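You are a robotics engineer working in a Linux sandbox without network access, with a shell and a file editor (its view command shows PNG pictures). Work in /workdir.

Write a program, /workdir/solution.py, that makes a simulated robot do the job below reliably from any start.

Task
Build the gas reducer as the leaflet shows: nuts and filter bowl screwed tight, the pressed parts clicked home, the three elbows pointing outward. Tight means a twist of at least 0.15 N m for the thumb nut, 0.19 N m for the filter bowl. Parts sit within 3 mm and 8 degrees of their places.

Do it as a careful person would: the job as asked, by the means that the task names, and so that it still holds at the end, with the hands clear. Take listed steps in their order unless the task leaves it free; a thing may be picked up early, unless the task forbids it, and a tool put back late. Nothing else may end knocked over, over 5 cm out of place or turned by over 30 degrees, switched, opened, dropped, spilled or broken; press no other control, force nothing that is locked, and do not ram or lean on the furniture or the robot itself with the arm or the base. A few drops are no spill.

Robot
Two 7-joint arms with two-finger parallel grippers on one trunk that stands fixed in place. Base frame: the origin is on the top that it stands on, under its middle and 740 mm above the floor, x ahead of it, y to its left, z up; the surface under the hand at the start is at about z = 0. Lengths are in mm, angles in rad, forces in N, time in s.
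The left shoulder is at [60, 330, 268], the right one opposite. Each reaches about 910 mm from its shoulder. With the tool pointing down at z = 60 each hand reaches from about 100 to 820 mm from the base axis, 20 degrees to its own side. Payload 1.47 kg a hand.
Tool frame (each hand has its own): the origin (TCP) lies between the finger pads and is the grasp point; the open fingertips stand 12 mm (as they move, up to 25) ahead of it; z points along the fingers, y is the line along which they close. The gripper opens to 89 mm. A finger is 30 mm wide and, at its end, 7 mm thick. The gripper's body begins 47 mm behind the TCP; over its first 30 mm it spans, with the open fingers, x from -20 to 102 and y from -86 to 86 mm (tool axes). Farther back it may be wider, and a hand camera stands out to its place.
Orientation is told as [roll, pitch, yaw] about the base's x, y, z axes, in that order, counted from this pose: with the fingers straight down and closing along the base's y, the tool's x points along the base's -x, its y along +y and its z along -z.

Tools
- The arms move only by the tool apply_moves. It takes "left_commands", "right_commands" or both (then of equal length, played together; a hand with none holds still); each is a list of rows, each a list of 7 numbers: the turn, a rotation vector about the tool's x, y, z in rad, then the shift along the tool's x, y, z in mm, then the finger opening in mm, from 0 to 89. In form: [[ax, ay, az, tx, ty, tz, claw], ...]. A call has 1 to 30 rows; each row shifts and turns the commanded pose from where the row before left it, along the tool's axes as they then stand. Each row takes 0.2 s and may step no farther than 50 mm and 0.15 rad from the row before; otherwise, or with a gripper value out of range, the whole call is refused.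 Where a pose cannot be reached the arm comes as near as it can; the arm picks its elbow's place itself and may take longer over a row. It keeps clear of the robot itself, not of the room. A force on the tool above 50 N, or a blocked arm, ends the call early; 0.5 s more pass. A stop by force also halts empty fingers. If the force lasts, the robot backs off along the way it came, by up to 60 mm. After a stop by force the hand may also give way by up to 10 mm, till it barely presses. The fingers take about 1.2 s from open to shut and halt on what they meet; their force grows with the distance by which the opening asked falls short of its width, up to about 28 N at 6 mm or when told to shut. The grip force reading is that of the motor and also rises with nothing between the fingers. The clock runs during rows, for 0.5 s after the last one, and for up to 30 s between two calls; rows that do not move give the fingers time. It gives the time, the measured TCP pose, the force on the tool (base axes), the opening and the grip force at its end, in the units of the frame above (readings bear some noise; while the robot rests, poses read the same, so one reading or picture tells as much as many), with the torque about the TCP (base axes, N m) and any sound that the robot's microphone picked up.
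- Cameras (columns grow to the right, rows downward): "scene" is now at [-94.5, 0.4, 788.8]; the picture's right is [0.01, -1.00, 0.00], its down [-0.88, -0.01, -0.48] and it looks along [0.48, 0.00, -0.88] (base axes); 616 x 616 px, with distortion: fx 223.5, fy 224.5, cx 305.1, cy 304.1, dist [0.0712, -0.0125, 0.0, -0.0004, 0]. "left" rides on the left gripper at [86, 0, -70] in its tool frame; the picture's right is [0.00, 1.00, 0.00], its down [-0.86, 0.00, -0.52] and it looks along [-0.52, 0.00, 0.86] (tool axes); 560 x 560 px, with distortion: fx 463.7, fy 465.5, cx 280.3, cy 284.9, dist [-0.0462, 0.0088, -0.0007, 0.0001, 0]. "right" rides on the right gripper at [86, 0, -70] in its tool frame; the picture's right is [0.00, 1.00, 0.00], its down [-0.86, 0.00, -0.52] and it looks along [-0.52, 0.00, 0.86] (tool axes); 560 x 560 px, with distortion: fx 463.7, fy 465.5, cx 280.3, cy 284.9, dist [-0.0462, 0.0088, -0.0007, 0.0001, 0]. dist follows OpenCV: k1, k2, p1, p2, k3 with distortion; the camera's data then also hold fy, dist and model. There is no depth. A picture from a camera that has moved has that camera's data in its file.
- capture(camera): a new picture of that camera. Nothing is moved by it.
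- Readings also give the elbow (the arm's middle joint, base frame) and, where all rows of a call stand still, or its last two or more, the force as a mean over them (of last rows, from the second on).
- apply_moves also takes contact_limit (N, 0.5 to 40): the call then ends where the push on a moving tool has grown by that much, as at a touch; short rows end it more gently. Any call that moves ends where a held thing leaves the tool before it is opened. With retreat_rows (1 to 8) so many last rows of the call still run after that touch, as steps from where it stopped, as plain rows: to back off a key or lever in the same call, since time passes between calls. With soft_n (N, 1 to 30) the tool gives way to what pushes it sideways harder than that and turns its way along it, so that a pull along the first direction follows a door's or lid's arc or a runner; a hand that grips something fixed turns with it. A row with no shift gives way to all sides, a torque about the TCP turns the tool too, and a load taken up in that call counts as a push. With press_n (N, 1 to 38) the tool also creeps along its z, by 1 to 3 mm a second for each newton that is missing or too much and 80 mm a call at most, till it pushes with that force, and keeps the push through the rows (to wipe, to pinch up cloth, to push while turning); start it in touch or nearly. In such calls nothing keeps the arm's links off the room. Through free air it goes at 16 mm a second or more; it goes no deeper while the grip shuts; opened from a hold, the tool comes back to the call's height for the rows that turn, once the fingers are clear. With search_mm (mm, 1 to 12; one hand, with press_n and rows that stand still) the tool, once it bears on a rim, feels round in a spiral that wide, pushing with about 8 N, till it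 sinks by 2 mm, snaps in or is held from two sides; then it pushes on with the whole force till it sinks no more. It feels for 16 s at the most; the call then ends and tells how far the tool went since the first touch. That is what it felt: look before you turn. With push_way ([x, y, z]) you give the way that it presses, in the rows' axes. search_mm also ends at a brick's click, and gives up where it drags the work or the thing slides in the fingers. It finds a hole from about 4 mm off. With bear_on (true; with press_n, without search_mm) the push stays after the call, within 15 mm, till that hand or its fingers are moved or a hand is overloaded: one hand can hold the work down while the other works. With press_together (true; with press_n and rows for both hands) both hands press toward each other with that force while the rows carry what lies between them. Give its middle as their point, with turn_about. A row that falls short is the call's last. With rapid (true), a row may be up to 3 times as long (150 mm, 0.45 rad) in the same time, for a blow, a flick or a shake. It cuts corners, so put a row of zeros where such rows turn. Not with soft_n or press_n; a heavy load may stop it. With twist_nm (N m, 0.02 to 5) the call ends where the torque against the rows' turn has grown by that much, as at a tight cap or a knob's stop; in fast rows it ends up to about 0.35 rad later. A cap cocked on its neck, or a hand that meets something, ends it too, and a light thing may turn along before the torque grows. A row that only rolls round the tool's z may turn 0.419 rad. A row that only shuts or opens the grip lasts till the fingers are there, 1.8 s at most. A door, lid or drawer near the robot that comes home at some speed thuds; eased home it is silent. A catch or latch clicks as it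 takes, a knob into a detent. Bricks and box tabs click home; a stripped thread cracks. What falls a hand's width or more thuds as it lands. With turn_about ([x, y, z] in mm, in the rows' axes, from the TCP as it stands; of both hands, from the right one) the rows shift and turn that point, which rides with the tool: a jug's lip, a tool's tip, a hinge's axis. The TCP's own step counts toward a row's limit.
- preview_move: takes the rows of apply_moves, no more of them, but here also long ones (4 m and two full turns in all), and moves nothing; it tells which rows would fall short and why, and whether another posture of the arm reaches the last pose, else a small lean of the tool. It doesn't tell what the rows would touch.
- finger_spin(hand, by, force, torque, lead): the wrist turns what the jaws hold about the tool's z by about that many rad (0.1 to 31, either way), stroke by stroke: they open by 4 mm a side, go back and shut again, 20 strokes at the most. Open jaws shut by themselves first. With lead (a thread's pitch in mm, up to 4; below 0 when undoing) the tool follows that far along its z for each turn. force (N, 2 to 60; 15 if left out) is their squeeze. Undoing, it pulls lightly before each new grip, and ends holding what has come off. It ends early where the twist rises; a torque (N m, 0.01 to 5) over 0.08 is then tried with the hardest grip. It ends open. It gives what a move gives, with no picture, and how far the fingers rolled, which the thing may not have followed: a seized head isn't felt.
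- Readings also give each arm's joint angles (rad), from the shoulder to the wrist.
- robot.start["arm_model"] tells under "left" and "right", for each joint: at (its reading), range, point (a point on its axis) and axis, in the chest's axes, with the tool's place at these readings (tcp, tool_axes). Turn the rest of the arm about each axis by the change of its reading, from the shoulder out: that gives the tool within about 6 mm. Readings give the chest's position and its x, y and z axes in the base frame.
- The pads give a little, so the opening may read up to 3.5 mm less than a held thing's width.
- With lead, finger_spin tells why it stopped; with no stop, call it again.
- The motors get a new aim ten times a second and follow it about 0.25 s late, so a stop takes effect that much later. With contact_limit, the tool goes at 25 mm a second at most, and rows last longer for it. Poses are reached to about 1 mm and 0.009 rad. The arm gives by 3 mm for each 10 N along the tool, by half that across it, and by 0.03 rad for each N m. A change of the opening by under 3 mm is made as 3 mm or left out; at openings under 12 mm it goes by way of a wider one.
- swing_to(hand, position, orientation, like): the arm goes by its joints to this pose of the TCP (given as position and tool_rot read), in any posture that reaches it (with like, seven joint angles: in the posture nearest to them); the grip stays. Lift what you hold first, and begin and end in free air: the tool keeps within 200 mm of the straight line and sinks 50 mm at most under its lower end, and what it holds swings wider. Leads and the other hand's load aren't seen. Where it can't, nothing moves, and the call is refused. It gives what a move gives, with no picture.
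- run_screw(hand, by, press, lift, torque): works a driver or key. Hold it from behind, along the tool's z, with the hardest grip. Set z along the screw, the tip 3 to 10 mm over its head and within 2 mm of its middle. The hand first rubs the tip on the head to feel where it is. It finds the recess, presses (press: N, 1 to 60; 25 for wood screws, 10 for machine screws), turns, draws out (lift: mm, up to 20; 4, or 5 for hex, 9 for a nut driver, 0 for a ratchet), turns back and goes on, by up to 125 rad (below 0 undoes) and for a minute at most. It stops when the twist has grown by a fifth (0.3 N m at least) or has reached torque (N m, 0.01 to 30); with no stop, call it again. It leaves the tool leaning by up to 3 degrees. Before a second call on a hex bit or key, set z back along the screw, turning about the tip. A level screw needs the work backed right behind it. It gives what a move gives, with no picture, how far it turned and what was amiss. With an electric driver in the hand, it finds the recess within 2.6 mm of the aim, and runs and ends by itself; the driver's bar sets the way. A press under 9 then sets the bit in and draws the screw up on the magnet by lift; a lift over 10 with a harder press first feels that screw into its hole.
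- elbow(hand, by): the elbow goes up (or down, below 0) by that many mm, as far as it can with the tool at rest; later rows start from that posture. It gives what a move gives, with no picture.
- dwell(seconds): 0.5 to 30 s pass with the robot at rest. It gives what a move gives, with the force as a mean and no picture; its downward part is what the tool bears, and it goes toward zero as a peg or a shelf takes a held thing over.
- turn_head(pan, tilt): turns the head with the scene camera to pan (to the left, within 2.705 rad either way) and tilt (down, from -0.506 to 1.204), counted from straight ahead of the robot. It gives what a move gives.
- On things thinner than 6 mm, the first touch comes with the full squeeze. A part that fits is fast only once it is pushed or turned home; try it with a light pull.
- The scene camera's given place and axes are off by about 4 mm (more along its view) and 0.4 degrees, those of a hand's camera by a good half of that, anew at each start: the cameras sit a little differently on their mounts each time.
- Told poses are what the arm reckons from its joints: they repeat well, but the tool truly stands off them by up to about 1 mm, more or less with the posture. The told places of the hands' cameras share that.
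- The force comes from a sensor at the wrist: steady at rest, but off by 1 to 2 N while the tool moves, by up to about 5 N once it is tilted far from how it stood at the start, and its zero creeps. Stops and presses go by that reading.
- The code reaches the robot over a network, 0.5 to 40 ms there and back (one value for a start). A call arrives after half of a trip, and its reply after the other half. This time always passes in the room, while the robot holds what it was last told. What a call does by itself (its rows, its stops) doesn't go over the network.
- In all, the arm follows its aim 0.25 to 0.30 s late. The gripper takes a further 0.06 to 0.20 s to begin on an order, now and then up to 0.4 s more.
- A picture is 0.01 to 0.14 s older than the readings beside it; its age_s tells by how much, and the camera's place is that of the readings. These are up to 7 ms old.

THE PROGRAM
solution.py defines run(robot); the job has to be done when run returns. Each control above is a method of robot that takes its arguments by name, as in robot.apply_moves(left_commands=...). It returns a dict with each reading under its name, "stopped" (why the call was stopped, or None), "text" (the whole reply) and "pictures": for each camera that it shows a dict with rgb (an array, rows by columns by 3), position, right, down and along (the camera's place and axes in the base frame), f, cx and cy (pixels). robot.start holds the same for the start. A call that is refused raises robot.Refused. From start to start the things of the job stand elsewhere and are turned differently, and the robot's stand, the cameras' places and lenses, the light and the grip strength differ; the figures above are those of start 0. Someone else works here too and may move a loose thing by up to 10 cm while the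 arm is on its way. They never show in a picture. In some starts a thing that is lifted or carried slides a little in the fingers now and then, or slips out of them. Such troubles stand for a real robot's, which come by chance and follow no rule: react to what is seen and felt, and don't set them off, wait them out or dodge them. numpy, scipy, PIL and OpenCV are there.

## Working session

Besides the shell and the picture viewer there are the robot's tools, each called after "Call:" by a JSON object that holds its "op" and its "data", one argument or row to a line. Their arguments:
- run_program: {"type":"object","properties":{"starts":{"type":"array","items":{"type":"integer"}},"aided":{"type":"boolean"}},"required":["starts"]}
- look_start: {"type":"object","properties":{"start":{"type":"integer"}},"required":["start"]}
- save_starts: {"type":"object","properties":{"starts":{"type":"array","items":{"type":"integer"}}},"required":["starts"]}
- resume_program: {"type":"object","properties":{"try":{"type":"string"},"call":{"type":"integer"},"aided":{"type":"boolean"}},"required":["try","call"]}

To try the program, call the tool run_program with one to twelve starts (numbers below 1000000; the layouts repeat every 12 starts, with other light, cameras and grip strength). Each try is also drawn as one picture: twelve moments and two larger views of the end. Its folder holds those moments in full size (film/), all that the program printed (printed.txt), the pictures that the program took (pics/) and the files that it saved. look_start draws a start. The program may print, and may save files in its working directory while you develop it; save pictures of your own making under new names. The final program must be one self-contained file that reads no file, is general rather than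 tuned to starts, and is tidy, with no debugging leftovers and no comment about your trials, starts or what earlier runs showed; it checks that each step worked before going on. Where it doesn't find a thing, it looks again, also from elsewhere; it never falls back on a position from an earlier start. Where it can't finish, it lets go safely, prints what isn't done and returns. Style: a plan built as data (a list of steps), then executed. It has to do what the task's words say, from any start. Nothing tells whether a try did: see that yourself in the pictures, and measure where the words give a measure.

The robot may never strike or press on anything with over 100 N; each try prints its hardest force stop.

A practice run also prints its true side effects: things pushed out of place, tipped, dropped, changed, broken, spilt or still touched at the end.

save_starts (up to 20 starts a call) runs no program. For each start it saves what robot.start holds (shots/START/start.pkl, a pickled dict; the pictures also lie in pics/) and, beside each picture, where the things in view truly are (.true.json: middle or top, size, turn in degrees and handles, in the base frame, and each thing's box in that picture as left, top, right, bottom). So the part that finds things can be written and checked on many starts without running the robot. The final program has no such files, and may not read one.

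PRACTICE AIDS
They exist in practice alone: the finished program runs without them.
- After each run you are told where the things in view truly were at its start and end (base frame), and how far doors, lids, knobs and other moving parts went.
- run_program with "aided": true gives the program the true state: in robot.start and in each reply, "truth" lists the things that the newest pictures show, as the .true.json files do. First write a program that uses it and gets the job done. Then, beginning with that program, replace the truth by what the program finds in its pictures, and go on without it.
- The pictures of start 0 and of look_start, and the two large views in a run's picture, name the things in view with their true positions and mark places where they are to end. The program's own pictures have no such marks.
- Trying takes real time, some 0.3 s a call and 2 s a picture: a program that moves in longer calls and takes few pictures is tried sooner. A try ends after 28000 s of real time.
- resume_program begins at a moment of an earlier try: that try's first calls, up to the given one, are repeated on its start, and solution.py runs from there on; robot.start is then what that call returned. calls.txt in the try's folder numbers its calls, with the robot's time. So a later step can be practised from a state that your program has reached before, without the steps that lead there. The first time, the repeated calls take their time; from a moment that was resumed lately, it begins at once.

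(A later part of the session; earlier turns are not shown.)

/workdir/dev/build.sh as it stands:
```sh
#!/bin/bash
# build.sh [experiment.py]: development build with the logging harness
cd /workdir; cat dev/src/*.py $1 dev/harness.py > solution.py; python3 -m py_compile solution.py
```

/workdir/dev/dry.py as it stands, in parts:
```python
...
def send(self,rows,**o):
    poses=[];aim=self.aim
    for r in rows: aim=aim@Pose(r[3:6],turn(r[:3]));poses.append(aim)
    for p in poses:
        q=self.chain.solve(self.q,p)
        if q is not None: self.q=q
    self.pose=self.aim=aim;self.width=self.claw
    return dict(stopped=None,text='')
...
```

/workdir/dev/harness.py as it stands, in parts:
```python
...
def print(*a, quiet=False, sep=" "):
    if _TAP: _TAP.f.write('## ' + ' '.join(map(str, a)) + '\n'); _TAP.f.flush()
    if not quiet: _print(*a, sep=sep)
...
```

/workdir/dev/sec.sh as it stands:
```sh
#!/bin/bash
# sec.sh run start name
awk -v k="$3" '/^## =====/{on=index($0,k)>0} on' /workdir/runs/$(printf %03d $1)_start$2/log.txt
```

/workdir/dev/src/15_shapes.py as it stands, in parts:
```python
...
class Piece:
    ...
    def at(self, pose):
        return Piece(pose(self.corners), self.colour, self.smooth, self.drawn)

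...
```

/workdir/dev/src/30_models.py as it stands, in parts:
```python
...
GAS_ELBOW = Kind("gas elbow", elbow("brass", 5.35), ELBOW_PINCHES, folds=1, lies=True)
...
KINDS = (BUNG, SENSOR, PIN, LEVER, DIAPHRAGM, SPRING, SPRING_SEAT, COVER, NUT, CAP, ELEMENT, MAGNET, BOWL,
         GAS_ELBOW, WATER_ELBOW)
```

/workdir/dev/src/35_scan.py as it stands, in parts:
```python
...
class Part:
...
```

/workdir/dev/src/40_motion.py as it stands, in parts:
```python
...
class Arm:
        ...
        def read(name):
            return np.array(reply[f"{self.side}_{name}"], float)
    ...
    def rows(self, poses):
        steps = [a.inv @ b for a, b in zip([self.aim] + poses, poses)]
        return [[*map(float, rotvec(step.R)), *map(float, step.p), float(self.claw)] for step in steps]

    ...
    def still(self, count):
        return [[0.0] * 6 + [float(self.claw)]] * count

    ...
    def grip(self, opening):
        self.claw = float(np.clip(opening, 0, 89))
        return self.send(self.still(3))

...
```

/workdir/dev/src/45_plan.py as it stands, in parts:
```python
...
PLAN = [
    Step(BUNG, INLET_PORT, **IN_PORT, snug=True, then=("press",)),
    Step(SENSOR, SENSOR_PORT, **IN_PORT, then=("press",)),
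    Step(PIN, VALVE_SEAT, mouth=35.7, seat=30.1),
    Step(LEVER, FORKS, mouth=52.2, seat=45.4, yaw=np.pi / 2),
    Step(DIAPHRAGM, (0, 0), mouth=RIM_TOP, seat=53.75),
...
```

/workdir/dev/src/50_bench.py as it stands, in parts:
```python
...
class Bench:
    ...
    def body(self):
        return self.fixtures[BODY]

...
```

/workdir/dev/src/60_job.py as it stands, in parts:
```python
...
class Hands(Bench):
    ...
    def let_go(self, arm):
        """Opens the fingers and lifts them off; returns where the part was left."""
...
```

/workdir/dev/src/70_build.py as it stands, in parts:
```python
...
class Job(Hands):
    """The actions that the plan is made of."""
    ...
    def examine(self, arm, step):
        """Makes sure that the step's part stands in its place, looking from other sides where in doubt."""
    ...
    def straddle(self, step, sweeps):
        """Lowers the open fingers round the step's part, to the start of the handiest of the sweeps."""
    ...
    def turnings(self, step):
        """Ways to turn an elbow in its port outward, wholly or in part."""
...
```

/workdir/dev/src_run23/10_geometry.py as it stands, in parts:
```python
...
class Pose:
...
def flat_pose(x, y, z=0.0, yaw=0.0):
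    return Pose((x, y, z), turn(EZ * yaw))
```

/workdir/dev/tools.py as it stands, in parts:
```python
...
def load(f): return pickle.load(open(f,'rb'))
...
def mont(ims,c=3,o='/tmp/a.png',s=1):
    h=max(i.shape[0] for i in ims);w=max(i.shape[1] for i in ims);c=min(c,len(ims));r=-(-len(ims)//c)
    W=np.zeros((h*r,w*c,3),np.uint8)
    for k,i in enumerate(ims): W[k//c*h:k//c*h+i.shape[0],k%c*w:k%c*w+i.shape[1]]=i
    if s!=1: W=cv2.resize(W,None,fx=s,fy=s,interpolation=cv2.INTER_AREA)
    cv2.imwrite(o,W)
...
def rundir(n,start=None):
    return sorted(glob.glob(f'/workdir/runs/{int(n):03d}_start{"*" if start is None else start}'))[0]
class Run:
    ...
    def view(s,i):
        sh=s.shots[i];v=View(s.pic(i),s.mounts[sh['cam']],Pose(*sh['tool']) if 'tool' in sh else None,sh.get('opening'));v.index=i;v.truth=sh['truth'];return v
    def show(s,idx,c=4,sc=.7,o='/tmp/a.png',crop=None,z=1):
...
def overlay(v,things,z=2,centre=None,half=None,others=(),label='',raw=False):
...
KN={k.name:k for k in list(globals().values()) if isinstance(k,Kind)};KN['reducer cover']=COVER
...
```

```bash
cd /workdir && for s in 36 37 39 41 42 43 44 45 46 47; do echo "-- $s"; dev/sec.sh 28 $s "valve lever" | grep '## measure'; dev/sec.sh 28 $s "cover" | grep '## measure'; done; dev/sec.sh 28 41 "gas elbow" | grep -v '^## \(seen\|body\)' | cut -c1-260 | tail -50
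```

```text
-- 36
## measure 1 [0.06 0.05 2.17] [-0.01  0.06] yaw 0.4 0.73 382
## measure 1 [ 0.03 -0.57 -0.17] [ 0.33 -0.21] yaw 0.2 0.71 3948
-- 37
## measure 1 [ 0.64 -0.25  0.09] [ 0.36 -0.35] yaw 0.1 0.73 421
## measure 1 [-0.37  0.48  0.  ] [ 0.3  -0.45] yaw -0.0 0.69 3873
-- 39
## measure 1 [ 0.03  0.01 -0.69] [0.04 0.48] yaw -0.2 0.76 271
## measure 1 [-0.25 -1.44 -0.13] [ 0.41 -0.05] yaw 4.8 0.42 3892
## measure 2 [-0.15 -1.55  0.06] [0.24 0.07] yaw 5.0 0.45 6956
-- 41
## measure 1 [0.29 0.03 1.43] [0.18 0.55] yaw 0.0 0.69 406
## measure 1 [0.51 0.45 0.28] [-0.07 -0.23] yaw 90.0 0.58 3972
-- 42
## measure 1 [0.23 0.04 2.08] [-0.    0.23] yaw -0.0 0.76 379
-- 43
## measure 1 [ 0.29 -0.04 -0.33] [ 0.12 -0.14] yaw 0.1 0.8 470
## measure 1 [ 0.18  0.09 -0.18] [ 0.29 -0.3 ] yaw 0.1 0.69 3947
-- 44
## measure 1 [-1.06  0.44  2.15] [-3.94 -0.98] yaw -0.1 0.68 424
## measure 1 [ 0.5   0.15 -0.21] [ 0.3  -0.09] yaw 0.3 0.69 3831
-- 45
## measure 1 [-0.01 -0.11 -0.77] [-0.02 -0.18] yaw -0.1 0.77 432
## measure 1 [ 0.57 -0.3  -0.1 ] [0.27 0.22] yaw 89.9 0.63 3978
-- 46
## measure 1 [ 0.35 -0.03 -1.29] [-0.02  0.23] yaw 1.0 0.75 465
## measure 1 [ 0.33 -0.05 -0.33] [0.1  0.34] yaw 90.1 0.64 3942
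-- 47
## measure 1 [1.34 0.89 2.08] [-0.65  1.15] yaw 0.9 0.72 363
## measure 1 [ 0.51  0.25 -0.39] [0.13 0.25] yaw 90.1 0.7 3927
## width 0.3
602 t1748.4 apply_moves {'left':(4,[-0.0,-0.0,0.0,52.65,-0.11,-37.16],31.299999999999997)} -> [371.9,-183.3,92.6] [0.007,0.944,1.206] [-1.1,0.4,-0.1] [0.05,-0.1,0.1] 39.6 27.2 q[1.3,0.6,-0.6,2.0,1.6,1.1,-2.3] 
603 tNone preview_move {'left':(19,[0.0,-1.6,0.0,-65.27,200.51,-14.76],31.299999999999997)} ->  every row is in reach
604 t1753.1 apply_moves {'left':(20,[0.0,-1.6,0.0,-94.24,200.51,-53.01],31.299999999999997)} -> [257.3,84.4,116.5] [0.005,-0.649,1.236] [-1.0,0.6,-0.2] [-0.07,-0.09,-0.11] 39.6 26.6 q[1.7,0.1,-0.5,2.4,-0.4,1.3,-0.5] 
605 tNone capture {'camera':'left'} -> #123 
## hold [-0.45  0.03 -0.  ] [ 0.    0.01 -0.02] 0.45
## hold [-0.53 -0.23 -2.  ] [ 0.01 -7.58  1.34] 0.56
606 t1754.1 apply_moves {'left':(1,[0.02,0.13,-0.01,-2.65,0.9,4.33],31.299999999999997)} -> [258.7,88.7,114.2] [-0.028,-0.518,1.251] [-1.1,0.4,-0.1] [-0.06,-0.12,-0.1] 39.6 26.7 q[1.7,-0.1,-0.5,2.5,-0.4,1.2,-0.5] 
607 t1755.4 apply_moves {'left':(4,[0.0,0.0,0.0,5.42,0.22,9.57],31.299999999999997)} -> [258.6,88.9,104.1] [-0.028,-0.52,1.251] [-1.0,0.7,0.1] [-0.11,-0.09,-0.09] 39.6 26.4 q[1.6,-0.0,-0.5,2.5,-0.4,1.1,-0.5] 
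608 t1761.5 apply_moves {'left':(30,[-0.0,0.0,0.0,17.54,1.38,30.85],31.299999999999997),'contact_limit':3} -> [259.1,87.4,74.3] [-0.019,-0.515,1.246] [-1.4,0.6,0.9] [-0.12,-0.15,-0.12] 39.6 26.9 q[1.6,0.0,-0.5,2.5,-0.4,1.0,-0.5] stopped in row 28 (left hand): 
## touch True [ 1.04 -1.77  8.09]
609 t1772.6 apply_moves {'left':(4,[0.0,0.0,0.0,0.0,0.0,0.0],31.299999999999997),'press_n':6,'search_mm':4,'push_way':[0.49253484903610867,0.01653456685199045,0.8701356391873598]} -> [259.3,91.4,65.4] [-0.04,-0.543,1.313] [-1.1,-0.2,1.4] [0.0,-0.11,-0.1] 39.6 
## search [ 1.3   3.87 -0.11] : it sank and bears again, or is held from two sides; the comm
## relaxed [ 1.3   3.87 -0.11] [-0.1 -0.9  1.3]
610 t1774.0 apply_moves {'left':(3,[0.0,0.0,0.0,0.0,0.0,0.0],45.1)} -> [259.3,91.4,65.4] [-0.04,-0.543,1.313] [-0.8,0.6,0.3] [-0.06,-0.09,-0.09] 45.1 0.1 q[1.6,0.1,-0.5,2.5,-0.4,1.0,-0.4] 
611 t1776.7 apply_moves {'left':(9,[0.0,0.0,0.0,-26.87,-1.78,-44.48],65.1)} -> [258.9,91.1,117.1] [-0.042,-0.536,1.312] [-0.8,0.2,0.5] [-0.05,-0.09,-0.07] 65.2 0.1 q[1.6,-0.1,-0.5,2.5,-0.4,1.2,-0.4] 
612 tNone capture {'camera':'left'} -> #124 
## measure 1 [-0.36 -0.64  2.01] [-0.07 -0.29] yaw -20.4 0.62 595
613 tNone preview_move {'left':(21,[-0.36,0.34,-1.83,-2.08,-15.81,48.94],65.1)} ->  every row is in reach
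614 t1780.6 apply_moves {'left':(15,[-0.36,0.34,-1.48,-2.08,-15.81,3.94],65.1)} -> [274.2,101.6,117.4] [-0.002,-0.007,2.784] [-0.7,0.2,0.5] [-0.01,-0.12,-0.02] 65.2 0.0 q[1.3,-0.4,-0.5,2.7,-0.3,0.8,0.7] 
615 tNone capture {'camera':'left'} -> #125 
616 t1782.4 apply_moves {'left':(3,[0.0,0.0,0.0,0.0,0.0,0.0],25.2)} -> [274.2,101.6,117.3] [-0.003,-0.007,2.784] [-0.6,0.3,0.4] [-0.02,-0.1,-0.02] 25.2 0.0 q[1.3,-0.4,-0.5,2.7,-0.3,0.8,0.7] 
617 t1783.2 apply_moves {'left':(1,[-0.0,0.01,-0.0,-0.4,1.78,14.48],25.2)} -> [272.7,99.8,103.1] [-0.002,0.005,2.784] [-0.8,0.4,0.3] [-0.03,-0.12,-0.02] 25.2 0.1 q[1.3,-0.4,-0.5,2.8,-0.3,0.7,0.7] 
618 t1785.3 apply_moves {'left':(3,[0.0,0.0,0.0,-0.0,-0.0,30.0],25.2),'contact_limit':5} -> [273.4,100.0,72.9] [-0.002,0.005,2.784] [-0.8,0.5,0.7] [-0.03,-0.13,-0.02] 25.2 0.1 q[1.4,-0.3,-0.6,2.8,-0.3,0.6,0.7] 
619 t1786.9 apply_moves {'left':(3,[0.0,0.0,0.0,0.0,0.0,0.0],14.2)} -> [273.4,100.1,72.8] [-0.002,0.005,2.784] [-0.9,0.4,0.8] [-0.03,-0.15,-0.02] 18.8 18.4 q[1.4,-0.3,-0.6,2.8,-0.3,0.6,0.7] 
620 t1789.2 apply_moves {'left':(9,[-0.0,-0.01,-0.36,-0.28,0.05,-0.02],14.2)} -> [272.9,100.1,72.8] [0.0,0.006,-3.138] [2.4,1.7,0.6] [-0.03,-0.19,-0.02] 18.8 18.9 q[1.3,-0.3,-0.5,2.8,-0.2,0.6,1.0] 
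621 t1790.8 apply_moves {'left':(3,[0.0,0.0,0.0,0.0,0.0,0.0],27.8)} -> [272.9,100.1,72.7] [0.003,-0.004,-3.14] [-0.8,0.6,0.5] [-0.06,-0.13,-0.01] 28.1 0.0 q[1.3,-0.2,-0.5,2.8,-0.2,0.6,1.0] 
622 t1793.5 apply_moves {'left':(9,[0.0,0.0,0.0,-0.21,0.16,-52.0],47.8)} -> [272.8,100.1,125.4] [0.007,-0.002,-3.138] [-0.8,0.4,0.4] [-0.04,-0.13,-0.02] 48.0 0.1 q[1.3,-0.4,-0.5,2.7,-0.3,0.8,1.0] 
623 tNone capture {'camera':'left'} -> #126 
## measure 1 [-0.1  -0.23  1.94] [ 0.48 -0.05] yaw -1.2 0.67 552
624 tNone preview_move {'left':(18,[0.0,-0.0,1.97,0.37,-0.38,36.43],47.8)} ->  every row is in reach
625 t1797.9 apply_moves {'left':(18,[0.0,-0.0,1.97,0.37,-0.38,-10.51],47.8)} -> [272.3,100.1,136.6] [-0.002,-0.001,1.176] [-0.9,0.6,0.3] [-0.06,-0.15,-0.02] 48.0 0.1 q[1.6,-0.6,-0.8,2.7,-0.5,0.9,-0.7] 
626 tNone capture {'camera':'left'} -> #127 
627 t1800.0 apply_moves {'left':(3,[0.0,0.0,0.0,0.0,0.0,0.0],0.0)} -> [272.3,100.1,136.5] [-0.002,-0.001,1.178] [-0.8,0.5,0.2] [-0.05,-0.14,-0.02] 0.0 15.4 q[1.6,-0.6,-0.8,2.7,-0.5,0.9,-0.7] 
628 t1801.6 apply_moves {'left':(5,[-0.0,0.0,-0.0,-0.18,-0.78,39.98],0.0)} -> [273.8,100.3,96.4] [0.002,-0.005,1.178] [-0.8,0.7,0.8] [-0.08,-0.13,-0.02] 0.0 15.4 q[1.7,-0.5,-0.9,2.7,-0.5,0.8,-0.7] 
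629 t1803.6 apply_moves {'left':(10,[0.0,0.01,-0.0,0.58,0.46,10.88],0.0),'contact_limit':3} -> [273.3,99.3,90.6] [0.002,-0.005,1.178] [-0.9,0.2,1.0] [-0.03,-0.11,-0.02] 0.0 14.8 q[1.7,-0.4,-0.9,2.7,-0.5,0.7,-0.7] stopped in row 8 (left hand): the force on the 
## top 2.01
630 t1805.8 apply_moves {'left':(8,[0.0,0.0,0.0,0.0,0.0,0.0],0.0),'press_n':12,'push_way':[-0.11572691143076694,0.2589357317359952,0.9589366865445499]} -> [273.7,99.2,90.3] [-0.004,0.0,1.18] [-2.6,2.7,15.1] [0.03,-0.11,-0.01] 0.0 22.2 q[1.7,-0.4,-0.9,2.8,-0.5,
## pressed 12 1.71 [-2.6  2.7 15.1] 0
631 t1807.9 apply_moves {'left':(8,[0.0,0.0,0.0,0.0,0.0,0.0],0.0),'press_n':18,'push_way':[-0.12085154670967617,0.26452771527493874,0.9567758313781238]} -> [273.6,99.2,90.2] [-0.005,0.002,1.18] [-2.6,3.3,19.9] [0.07,-0.12,-0.02] 0.0 22.0 q[1.7,-0.4,-0.9,2.8,-0
## pressed 18 1.61 [-2.6  3.3 19.9] 0
632 t1810.1 apply_moves {'left':(8,[0.0,0.0,0.0,0.0,0.0,0.0],0.0),'press_n':24,'push_way':[-0.12282784814877519,0.26545490411530515,0.9562672291782651]} -> [273.4,99.9,89.3] [-0.005,0.002,1.18] [-3.6,5.8,25.7] [0.13,-0.08,-0.04] 0.0 22.6 q[1.7,-0.4,-0.9,2.8,-0
## pressed 24 0.71 [-3.6  5.8 25.7] 1
633 t1812.2 apply_moves {'left':(8,[0.0,0.0,0.0,0.0,0.0,0.0],0.0),'press_n':15,'push_way':[-0.12255529279722055,0.26558115780760005,0.9562671430227867]} -> [273.4,99.9,89.3] [-0.004,0.0,1.18] [-3.0,2.9,15.6] [0.05,-0.12,-0.02] 0.0 21.5 q[1.7,-0.4,-0.9,2.8,-0.5
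634 t1813.6 apply_moves {'left':(4,[0.0,0.0,0.0,-0.24,0.55,-5.33],0.0)} -> [272.1,101.2,89.5] [-0.007,0.002,1.18] [0.9,0.1,3.1] [-0.03,-0.19,-0.02] 0.0 14.8 q[1.7,-0.4,-0.9,2.8,-0.5,0.7,-0.7] 
635 t1815.0 apply_moves {'left':(4,[0.0,0.0,0.0,-0.02,-0.37,-0.83],0.0)} -> [271.7,101.6,89.5] [-0.003,0.0,1.18] [-1.0,0.4,0.3] [-0.01,-0.15,-0.02] 0.0 15.3 q[1.7,-0.4,-0.9,2.8,-0.5,0.7,-0.7] 
636 t1816.5 apply_moves {'left':(5,[-0.0,0.0,0.0,0.95,-2.02,-26.02],0.0)} -> [273.6,100.0,116.0] [0.007,0.002,1.18] [-0.9,0.4,0.2] [-0.03,-0.14,-0.03] 0.0 15.1 q[1.7,-0.5,-0.9,2.7,-0.5,0.8,-0.7] 
637 t1818.5 apply_moves {'left':(3,[0.0,0.0,0.0,0.0,0.0,0.0],50.0)} -> [273.6,100.0,115.8] [0.007,0.0,1.18] [-0.9,0.1,0.2] [0.01,-0.14,-0.02] 49.9 0.0 q[1.7,-0.5,-0.9,2.7,-0.5,0.8,-0.7] 
638 tNone capture {'camera':'left'} -> #128 
## measure 1 [-0.22 -0.49  2.76] [-0.49 -2.06] yaw -8.2 0.66 615
```

```bash
cd /workdir && ls runs/028_start41 && sed -n '636,641p' runs/028_start41/calls.txt | cut -c1-200; cat dev/e10.py; cat dev/dry.py
```

```text
calls.txt
film
film.png
log.txt
pics
printed.txt
shots.pkl
solution.py
state.pkl
636 1816.5 s apply_moves
637 1818.5 s apply_moves
638 1818.5 s capture
639 1818.9 s preview_move
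640 1824.8 s apply_moves
641 1827.2 s swing_to
def run(robot):
    job = Job(robot); job.find_fixtures()
    L, R = job.arms
    foot = vec(0, 0, 0)
    for arm, bearing in ((R, -.6), (R, -.3), (R, 0), (R, .6), (R, .9), (L, -.9), (L, .6)):
        P = lambda r, z=93: Pose(foot + toward(bearing) * r + EZ * z, attitude(bearing + np.pi, -.45))
        arm.claw = 12.
        try:
            if not job.go(arm, P(170, 110)): print('no go', arm.side, bearing); continue
        except Trouble as e: print(e); continue
        res = []
        for z in (32, 50, 75, 110, 150):
            arm.line(P(135, z), rest=2)
            r = min(r for r in range(60, 136, 2) if clearance(placed(hand_balls(12), P(r, z)), job.trunk[:1]) > 4)
            rep = arm.line(P(r, z), rest=2, contact_limit=4)
            B = placed(hand_balls(12), arm.pose); d = np.linalg.norm(B[:, :2] - foot[:2], axis=1) - B[:, 3]
            res.append((z, r, round(norm(arm.pose.p[:2])), round(d.min()), round(B[d.argmin(), 2]), 'gap', round(clearance(B, job.trunk[:1], 60)), bool(rep['stopped']), 'out of reach' in rep['text']))
            arm.line(P(135, z))
        print(arm.side, bearing, *res)
        arm.line(P(170, 110), rest=1)
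"""Dry run of the planner: no pictures, no physics."""
exec(open('/workdir/dev/tools.py').read())
VERB='-v' in sys.argv
def dbg(*a):
    if VERB or a[0] in('move','no move'): LOG.append(' '.join(map(str,a)))
LOG=[]
def send(self,rows,**o):
    poses=[];aim=self.aim
    for r in rows: aim=aim@Pose(r[3:6],turn(r[:3]));poses.append(aim)
    for p in poses:
        q=self.chain.solve(self.q,p)
        if q is not None: self.q=q
    self.pose=self.aim=aim;self.width=self.claw
    return dict(stopped=None,text='')
Arm.send=send;Arm.permits=lambda s,*l:True;Arm.look=lambda s:'view'
def tidy(s):
    if s.drift>=.8: s.q=s.chain.upright(s.pose)
Arm.tidy_elbow=tidy
def seen_in_hand(k,p,v): return p
class Dry(Job):
    def find(s,kind,near):
        p=min((p for p in s.loose if p.kind is kind),key=lambda p:norm(p.middle-near),default=None)
        if not p: raise Trouble('missing')
        if not any(s.watch(p.middle,d,without=p) for d in(205,270)): raise Trouble('cannot watch')
        return p
    def pick(s,part,move):
        a,g=move.arm,move.grasp;s.tried.append((a,g.tool));a.claw=g.opening;a.travel(move.path);a.line(g.tool);a.grip(g.pinch.width)
        a.load=Part(part.kind,squared(g.tool.inv@part.pose,g.pinch));s.loose.remove(part);a.line(g.lifted)
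    def sight_body(s,*a): pass
    def examine(s,*a): pass
    def still_there(s,*a): LOG.append('DRAG')
    def insert(s,step,m): s.bring(m.arm,m.goal,m.rise);m.arm.line(m.goal@m.arm.load.pose.inv)
    def set_in(s,step):
        Job.set_in(s,step);s.built[step].p[2]=step.seat+step.proud
    def attend(s,step,sw):
        a,w=Job.attend(s,step,sw);LOG.append(f'attend {a.side} open {w.opening:.0f} price {w.price:.1f} room {clearance(placed(hand_balls(round(w.opening)),*[s.body@t for t in w.tools]),s.things(step)):.1f}');return a,w
    def press(s,step):
        try: Job.press(s,step)
        except Trouble as t:
            if 'click' not in str(t): raise
        s.built[step].p[2]=step.seat
    def screw(s,step):
        try: Job.screw(s,step)
        except AttributeError: s.built[step].p[2]=step.seat;s.busy[0].rise(50)
def dryjob(n,start):
    j=jobof(n,start);j.__class__=Dry
    for a in j.arms: j.park(a)
    return j
def dry(j,tag):
    for step in PLAN:
        LOG.clear();t=time.time();ok=j.carry_out(step)
        moves=[l for l in LOG if l.startswith('move')]
        if not ok or VERB or len(moves)>1 or 'DRAG' in LOG or time.time()-t>15 or sum('attend' in l for l in LOG)>2:
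            print(tag,step.kind.name,'OK' if ok else 'FAILED',f'{time.time()-t:.0f}s',' | '.join(l.split(' tries')[0] for l in LOG),flush=True)
        if not ok: j.built[step]=step.at(step.seat)
def why(self, goal, things, then=(), start=None, outline=None):
    pose, q = start or (self.aim, self.q); out=[]
    outline = self.outline() if outline is None else outline
    ends, things = placed(outline, pose, goal), [*things, self.chain.neighbour]
    room, height = clearance(ends, things, 16) - 1.5, min(lowest(ends) - 2, TRAVEL_HEIGHT)
    onward, crowding = through([goal, *then]), self.chain.crowding([pose, goal]) + 4
    for path in self.chain.arcs(pose, goal, 0):
        swept = placed(outline, *through([pose] + path, step=14)); track = self.chain.follow(q, path + onward)
        out.append('C' if (self.chain.crowding(path) > crowding).any() else 'L' if lowest(swept) < height else 'R' if clearance(swept, things, room + 0.1) < room else ('J' if self.chain.follow(q,path) else 'j') if not track else 'K' if not self.chain.keeps_clear(track[::-2], things) else '+')
    return ''.join(out)+f' room {room:.0f} q{q.round(1)} {self.chain.polar(pose).round(1)}->{self.chain.polar(goal).round(1)}'
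def trace():
    orig=Arm.routes
    def routes(s,*a,**k):
        got=False
        for r in orig(s,*a,**k): got=True; yield r
        if not got: print('   ',s.side,why(s,*a,**k))
    Arm.routes=routes
if sys.argv[0].endswith('dry.py'):
    for a in sys.argv[1:]:
        if ':' in a: n,s=map(int,a.split(':'));dry(dryjob(n,s),a)
```

```bash
cd /workdir && cat > dev/mkstate.py <<'EOF'
"""mkstate.py RUN START: prints restore(robot, n_built) for resume experiments."""
exec(open('/workdir/dev/tools.py').read())
n,s=map(int,sys.argv[1:3]); S=load(rundir(n,s)+'/state.pkl'); r=Run(n,s)
P=lambda p:f'Pose({np.array(p[0]).tolist()},{np.array(p[1]).tolist()})'
print('def restore(robot, built):\n    job = Job(robot)')
print(f'    job.outline = np.array({S["outline"].tolist()}, np.float32)')
print('    job.fixtures = {'+','.join(f'{k}:{P(v)}' for k,v in S['fixtures'].items())+'}')
for i,h in enumerate(('left','right')): print(f'    job.arms[{i}].mount.error = {P((r.mounts[h].error.p,r.mounts[h].error.R))}')
print('    KN = {k.name: k for k in KINDS}')
print('    job.loose = ['+','.join(f'Part(KN["{k}"],{P(p)},{{KN["{k}"]:1.}},{w})' for k,p,w in S['loose'])+']')
print('    job.loose = [p for p in job.loose if any(s.kind is p.kind for s in PLAN[built:])]')
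print('    job.built = {s: s.at(s.seat) for s in PLAN[:built]}\n    return job')
EOF
python3 dev/mkstate.py 28 41 > dev/e11.py && cat >> dev/e11.py <<'EOF'
def run(robot):
    job = restore(robot, 17); step = PLAN[16]; job.busy = [job.arms[0]]
    job.built[step] = step.at(step.seat, -0.14)
    job.examine(job.arms[0], step)
    arm, sweep = job.straddle(step, job.turnings(step))
    arm.grip(sweep.opening - 11)
    for tool in sweep.tools[1:]:
        r = arm.send(arm.rows([job.body @ tool]) + arm.still(2))
        print(r['left_moment'], r['left_wrist_force'], r['left_tool_rot'])
    arm.load = Part(step.kind, sweep.tools[0].inv @ job.built.pop(step))
    job.built[step] = job.body.inv @ job.let_go(arm).pose
    job.examine(arm, step)
    print(job.built[step].yaw)
EOF
dev/build.sh dev/e11.py
```

```text
(no output)
```

Call:
{"op": "resume_program", "data": {
  "try": "028_start41",
  "call": 638,
  "aided": true
}}

```text
start 41: the program ran to its end; ended at 1842 s after 18 calls; force stops 0; side effects: none; picture: runs/029_start41/film.png
truly, at the start (base frame, mm): valve pin middle [381.0, 525.0, 7.0], turned -158.0 degrees; valve lever middle [145.0, 152.0, 4.0], turned 97.0 degrees; diaphragm middle [225.0, 335.0, 11.0], turned -92.0 degrees; main spring middle [227.0, 487.0, 15.0], turned -41.0 degrees; reducer cover middle [356.0, 420.0, 27.0], turned 167.0 degrees; filter element middle [413.0, 290.0, 13.0], turned -147.0 degrees; ring magnet middle [294.0, 280.0, 5.0], turned -150.0 degrees; thumb nut middle [513.0, -201.0, 7.0], turned 16.0 degrees; thumb nut middle [185.0, 72.0, 7.0], turned -101.0 degrees; thumb nut middle [435.0, -71.0, 7.0], turned -61.0 degrees; thumb nut middle [357.0, -295.0, 7.0], turned 59.0 degrees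; adjuster cap middle [145.0, -164.0, 7.0], turned -155.0 degrees; filter bowl middle [475.0, 425.0, 19.0], turned -13.0 degrees; water elbow middle [136.0, -42.0, 9.0], turned -56.0 degrees; water elbow middle [439.0, -185.0, 9.0], turned 108.0 degrees; gas elbow middle [367.0, -199.0, 8.0], turned 159.0 degrees
truly, at the end (base frame, mm): reducer cover middle [346.0, 100.0, 86.0], turned -180.0 degrees; thumb nut middle [306.0, 139.0, 73.0], turned 7.0 degrees; thumb nut middle [306.0, 61.0, 73.0], turned -130.0 degrees; adjuster cap middle [346.0, 100.0, 111.0], turned -155.0 degrees; filter bowl middle [345.0, 188.0, 57.0], turned -13.0 degrees; water elbow middle [138.0, -42.0, 9.0], turned -57.0 degrees; water elbow middle [439.0, -185.0, 9.0], turned 108.0 degrees; gas elbow middle [263.0, 101.0, 49.0], turned -98.0 degrees; parts plate middle [265.0, -150.0, 7.0], turned -90.0 degrees; leaflet middle [581.0, 66.0, 133.0], turned -84.0 degrees
[0.0, -0.15, -0.16] [-1.7, 1.8, 3.7] [0.001, -0.005, 3.009]
[0.03, -0.1, -0.14] [-1.6, 3.4, 4.6] [0.0, 0.003, 3.033]
[0.07, -0.13, -0.14] [0.5, 4.4, 4.3] [-0.003, 0.003, 3.049]
[0.13, -0.16, -0.12] [-0.2, 5.8, 7.2] [0.004, -0.002, 3.075]
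[0.14, -0.18, -0.12] [2.4, 6.9, 6.7] [-0.002, 0.0, 3.107]
[0.14, -0.17, -0.1] [2.1, 7.0, 7.0] [0.0, 0.004, 3.116]
[0.12, -0.26, -0.12] [3.4, 9.2, 8.8] [-0.002, -0.002, -3.138]
-3.148639169238036
real 25s, in calls 24s, pictures 3
```

```bash
cd /workdir && cut -c1-250 runs/029_start41/log.txt; python3 - <<'EOF'
exec(open('/workdir/dev/tools.py').read())
r=Run(29,41); r.show([0,1,2],c=3,sc=1)
EOF
```

```text
1 tNone capture {'camera':'left'} -> #0 
## body [344.71 100.48  -0.3 ] 0.0023 0.67 2275
## measure 1 [ 0.06 -0.22  1.18] [-0.36 -0.15] yaw -9.0 0.61 613
2 tNone preview_move {'left':(23,[0.0,0.0,-1.96,-0.71,0.23,44.13],49.9)} ->  every row is in reach
3 t1822.9 apply_moves {'left':(17,[0.0,0.0,-1.81,-0.71,0.23,-0.87],49.9)} -> [273.1,100.3,116.4] [-0.002,0.002,2.985] [-0.7,0.6,0.4] [-0.06,-0.1,-0.03] 49.9 0.0 q[1.3,-0.4,-0.5,2.7,-0.3,0.8,0.9] 
4 tNone capture {'camera':'left'} -> #1 
## body [344.99 100.01   0.15] 0.0011 0.87 1720
5 t1824.5 apply_moves {'left':(3,[0.0,0.0,0.0,0.0,0.0,0.0],25.2)} -> [272.9,100.3,116.3] [-0.002,0.002,2.985] [-0.6,0.6,0.3] [-0.05,-0.09,-0.03] 24.8 0.1 q[1.3,-0.4,-0.5,2.7,-0.3,0.8,0.9] 
6 t1825.3 apply_moves {'left':(1,[-0.0,-0.0,-0.0,0.41,0.33,14.17],25.2)} -> [273.0,99.8,102.0] [-0.002,0.002,2.985] [-1.0,0.6,0.4] [-0.07,-0.15,-0.01] 24.8 0.1 q[1.3,-0.4,-0.5,2.8,-0.3,0.7,0.9] 
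7 t1827.4 apply_moves {'left':(3,[0.0,0.0,0.0,0.0,-0.0,30.0],25.2),'contact_limit':5} -> [273.2,100.2,72.5] [-0.002,0.002,2.985] [-0.8,0.3,0.8] [0.0,-0.11,-0.01] 24.8 0.1 q[1.3,-0.3,-0.6,2.8,-0.3,0.6,0.8] 
8 t1829.5 apply_moves {'left':(3,[0.0,0.0,0.0,0.0,0.0,0.0],14.2)} -> [273.2,100.1,72.6] [-0.002,0.002,2.985] [-0.6,0.2,0.9] [0.01,-0.09,-0.02] 18.8 16.3 q[1.3,-0.3,-0.6,2.8,-0.3,0.6,0.8] 
9 t1830.7 apply_moves {'left':(3,[-0.0,-0.0,-0.02,0.11,0.16,0.47],14.2)} -> [273.4,100.1,72.6] [0.001,-0.005,3.009] [-1.7,1.8,3.7] [0.0,-0.15,-0.16] 18.8 16.2 q[1.3,-0.3,-0.6,2.8,-0.2,0.6,0.9] 
## [0.0, -0.15, -0.16] [-1.7, 1.8, 3.7] [0.001, -0.005, 3.009]
10 t1831.8 apply_moves {'left':(3,[0.0,0.01,-0.02,-0.09,0.18,0.47],14.2)} -> [273.4,100.1,72.6] [0.0,0.003,3.033] [-1.6,3.4,4.6] [0.03,-0.1,-0.14] 18.8 15.7 q[1.3,-0.3,-0.6,2.8,-0.2,0.6,0.9] 
## [0.03, -0.1, -0.14] [-1.6, 3.4, 4.6] [0.0, 0.003, 3.033]
11 t1833.0 apply_moves {'left':(3,[0.0,-0.0,-0.02,-0.1,0.18,0.47],14.2)} -> [273.5,100.0,72.5] [-0.003,0.003,3.049] [0.5,4.4,4.3] [0.07,-0.13,-0.14] 18.8 16.1 q[1.3,-0.3,-0.6,2.8,-0.2,0.6,0.9] 
## [0.07, -0.13, -0.14] [0.5, 4.4, 4.3] [-0.003, 0.003, 3.049]
12 t1834.1 apply_moves {'left':(3,[-0.0,-0.0,-0.03,-0.21,0.09,0.37],14.2)} -> [273.7,100.1,72.5] [0.004,-0.002,3.075] [-0.2,5.8,7.2] [0.13,-0.16,-0.12] 18.8 15.9 q[1.3,-0.3,-0.6,2.8,-0.2,0.6,0.9] 
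## [0.13, -0.16, -0.12] [-0.2, 5.8, 7.2] [0.004, -0.002, 3.075]
13 t1835.3 apply_moves {'left':(3,[0.0,0.0,-0.02,-0.4,0.2,0.37],14.2)} -> [274.0,100.2,72.5] [-0.002,0.0,3.107] [2.4,6.9,6.7] [0.14,-0.18,-0.12] 18.8 16.1 q[1.3,-0.2,-0.5,2.8,-0.2,0.6,1.0] 
## [0.14, -0.18, -0.12] [2.4, 6.9, 6.7] [-0.002, 0.0, 3.107]
14 t1836.4 apply_moves {'left':(3,[-0.0,-0.0,-0.01,-0.7,0.3,0.37],14.2)} -> [273.9,100.3,72.5] [0.0,0.004,3.116] [2.1,7.0,7.0] [0.14,-0.17,-0.1] 18.8 16.1 q[1.3,-0.3,-0.5,2.8,-0.2,0.6,1.0] 
## [0.14, -0.17, -0.1] [2.1, 7.0, 7.0] [0.0, 0.004, 3.116]
15 t1837.6 apply_moves {'left':(3,[0.0,-0.0,-0.03,-0.61,0.39,0.37],14.2)} -> [273.9,100.2,72.3] [-0.002,-0.002,-3.138] [3.4,9.2,8.8] [0.12,-0.26,-0.12] 18.8 16.2 q[1.3,-0.2,-0.5,2.8,-0.2,0.6,1.0] 
## [0.12, -0.26, -0.12] [3.4, 9.2, 8.8] [-0.002, -0.002, -3.138]
16 t1839.6 apply_moves {'left':(3,[0.0,0.0,0.0,0.0,0.0,0.0],27.8)} -> [274.0,100.3,72.3] [-0.002,-0.002,-3.138] [-0.9,0.7,0.4] [-0.08,-0.16,-0.03] 28.1 0.0 q[1.3,-0.2,-0.5,2.8,-0.2,0.6,1.0] 
17 t1842.3 apply_moves {'left':(9,[0.0,0.0,0.0,-0.1,-0.1,-52.0],47.8)} -> [271.6,99.3,121.3] [0.005,-0.009,-3.138] [-1.2,0.2,0.4] [0.0,-0.19,-0.03] 48.0 0.1 q[1.3,-0.4,-0.5,2.7,-0.2,0.8,1.0] 
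18 tNone capture {'camera':'left'} -> #2 
## body [345.09 100.31   0.2 ] 0.0013 0.87 1631
## measure 1 [ 0.03 -0.13  0.4 ] [ 0.52 -0.03] yaw -0.4 0.64 553
## -3.148639169238036
## real 25s, in calls 24s, pictures 3Traceback (most recent call last):
  File "<stdin>", line 2, in <module>
  File "<string>", line 37, in __init__
AssertionError: (4, 3)
```

View /tmp/a.png

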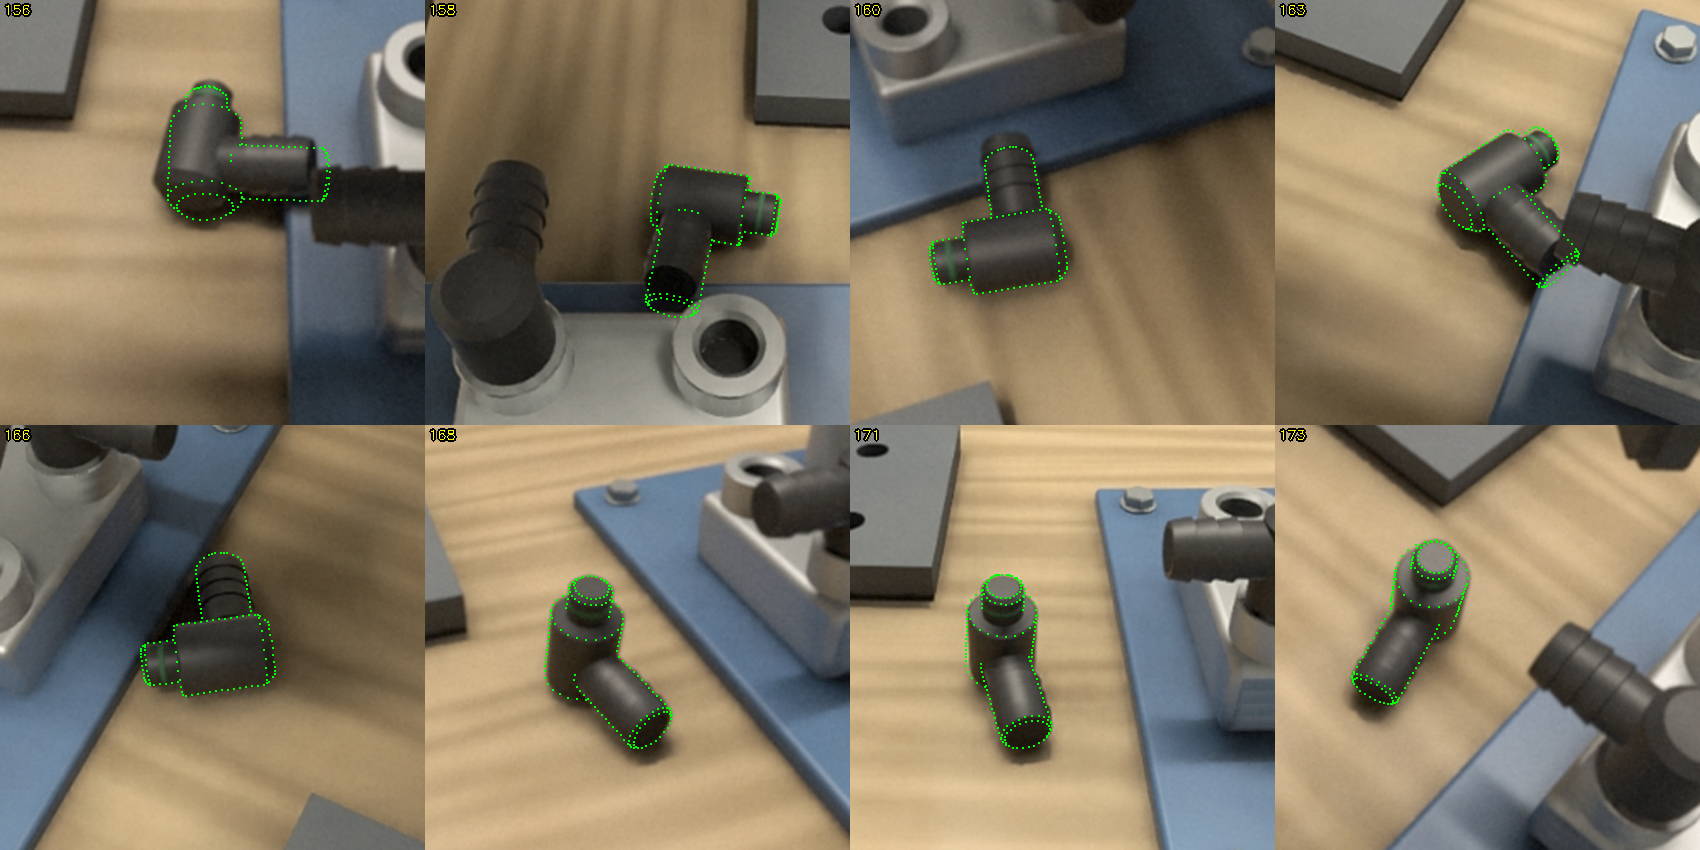

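```bash
cd /workdir && ls runs/029_start41/pics; sed -i 's/        assert len(s.files)==len(s.shots).*/        s.files=s.files[len(s.files)-len(s.shots):]/' dev/tools.py; python3 - <<'EOF'
exec(open('/workdir/dev/tools.py').read())
r=Run(29,41); print(r.files)
B=flat_pose(345,100.2,0,0.001); st=PLAN[16]
ims=[]
for i in range(3):
    v=r.view(i)
    for y in (-0.15,0):
        ims.append(overlay(v,[(GAS_ELBOW.shape,B@st.at(st.seat,y))],3,B(st.at(55).p),90,label=f'{i} {y}'))
mont(ims[::2]+ims[1::2],3)
EOF
```

```text
697_left.json
697_left.png
698_left.json
698_left.png
701_left.json
701_left.png
715_left.json
715_left.png
['/workdir/runs/029_start41/pics/698_left.png', '/workdir/runs/029_start41/pics/701_left.png', '/workdir/runs/029_start41/pics/715_left.png']
```

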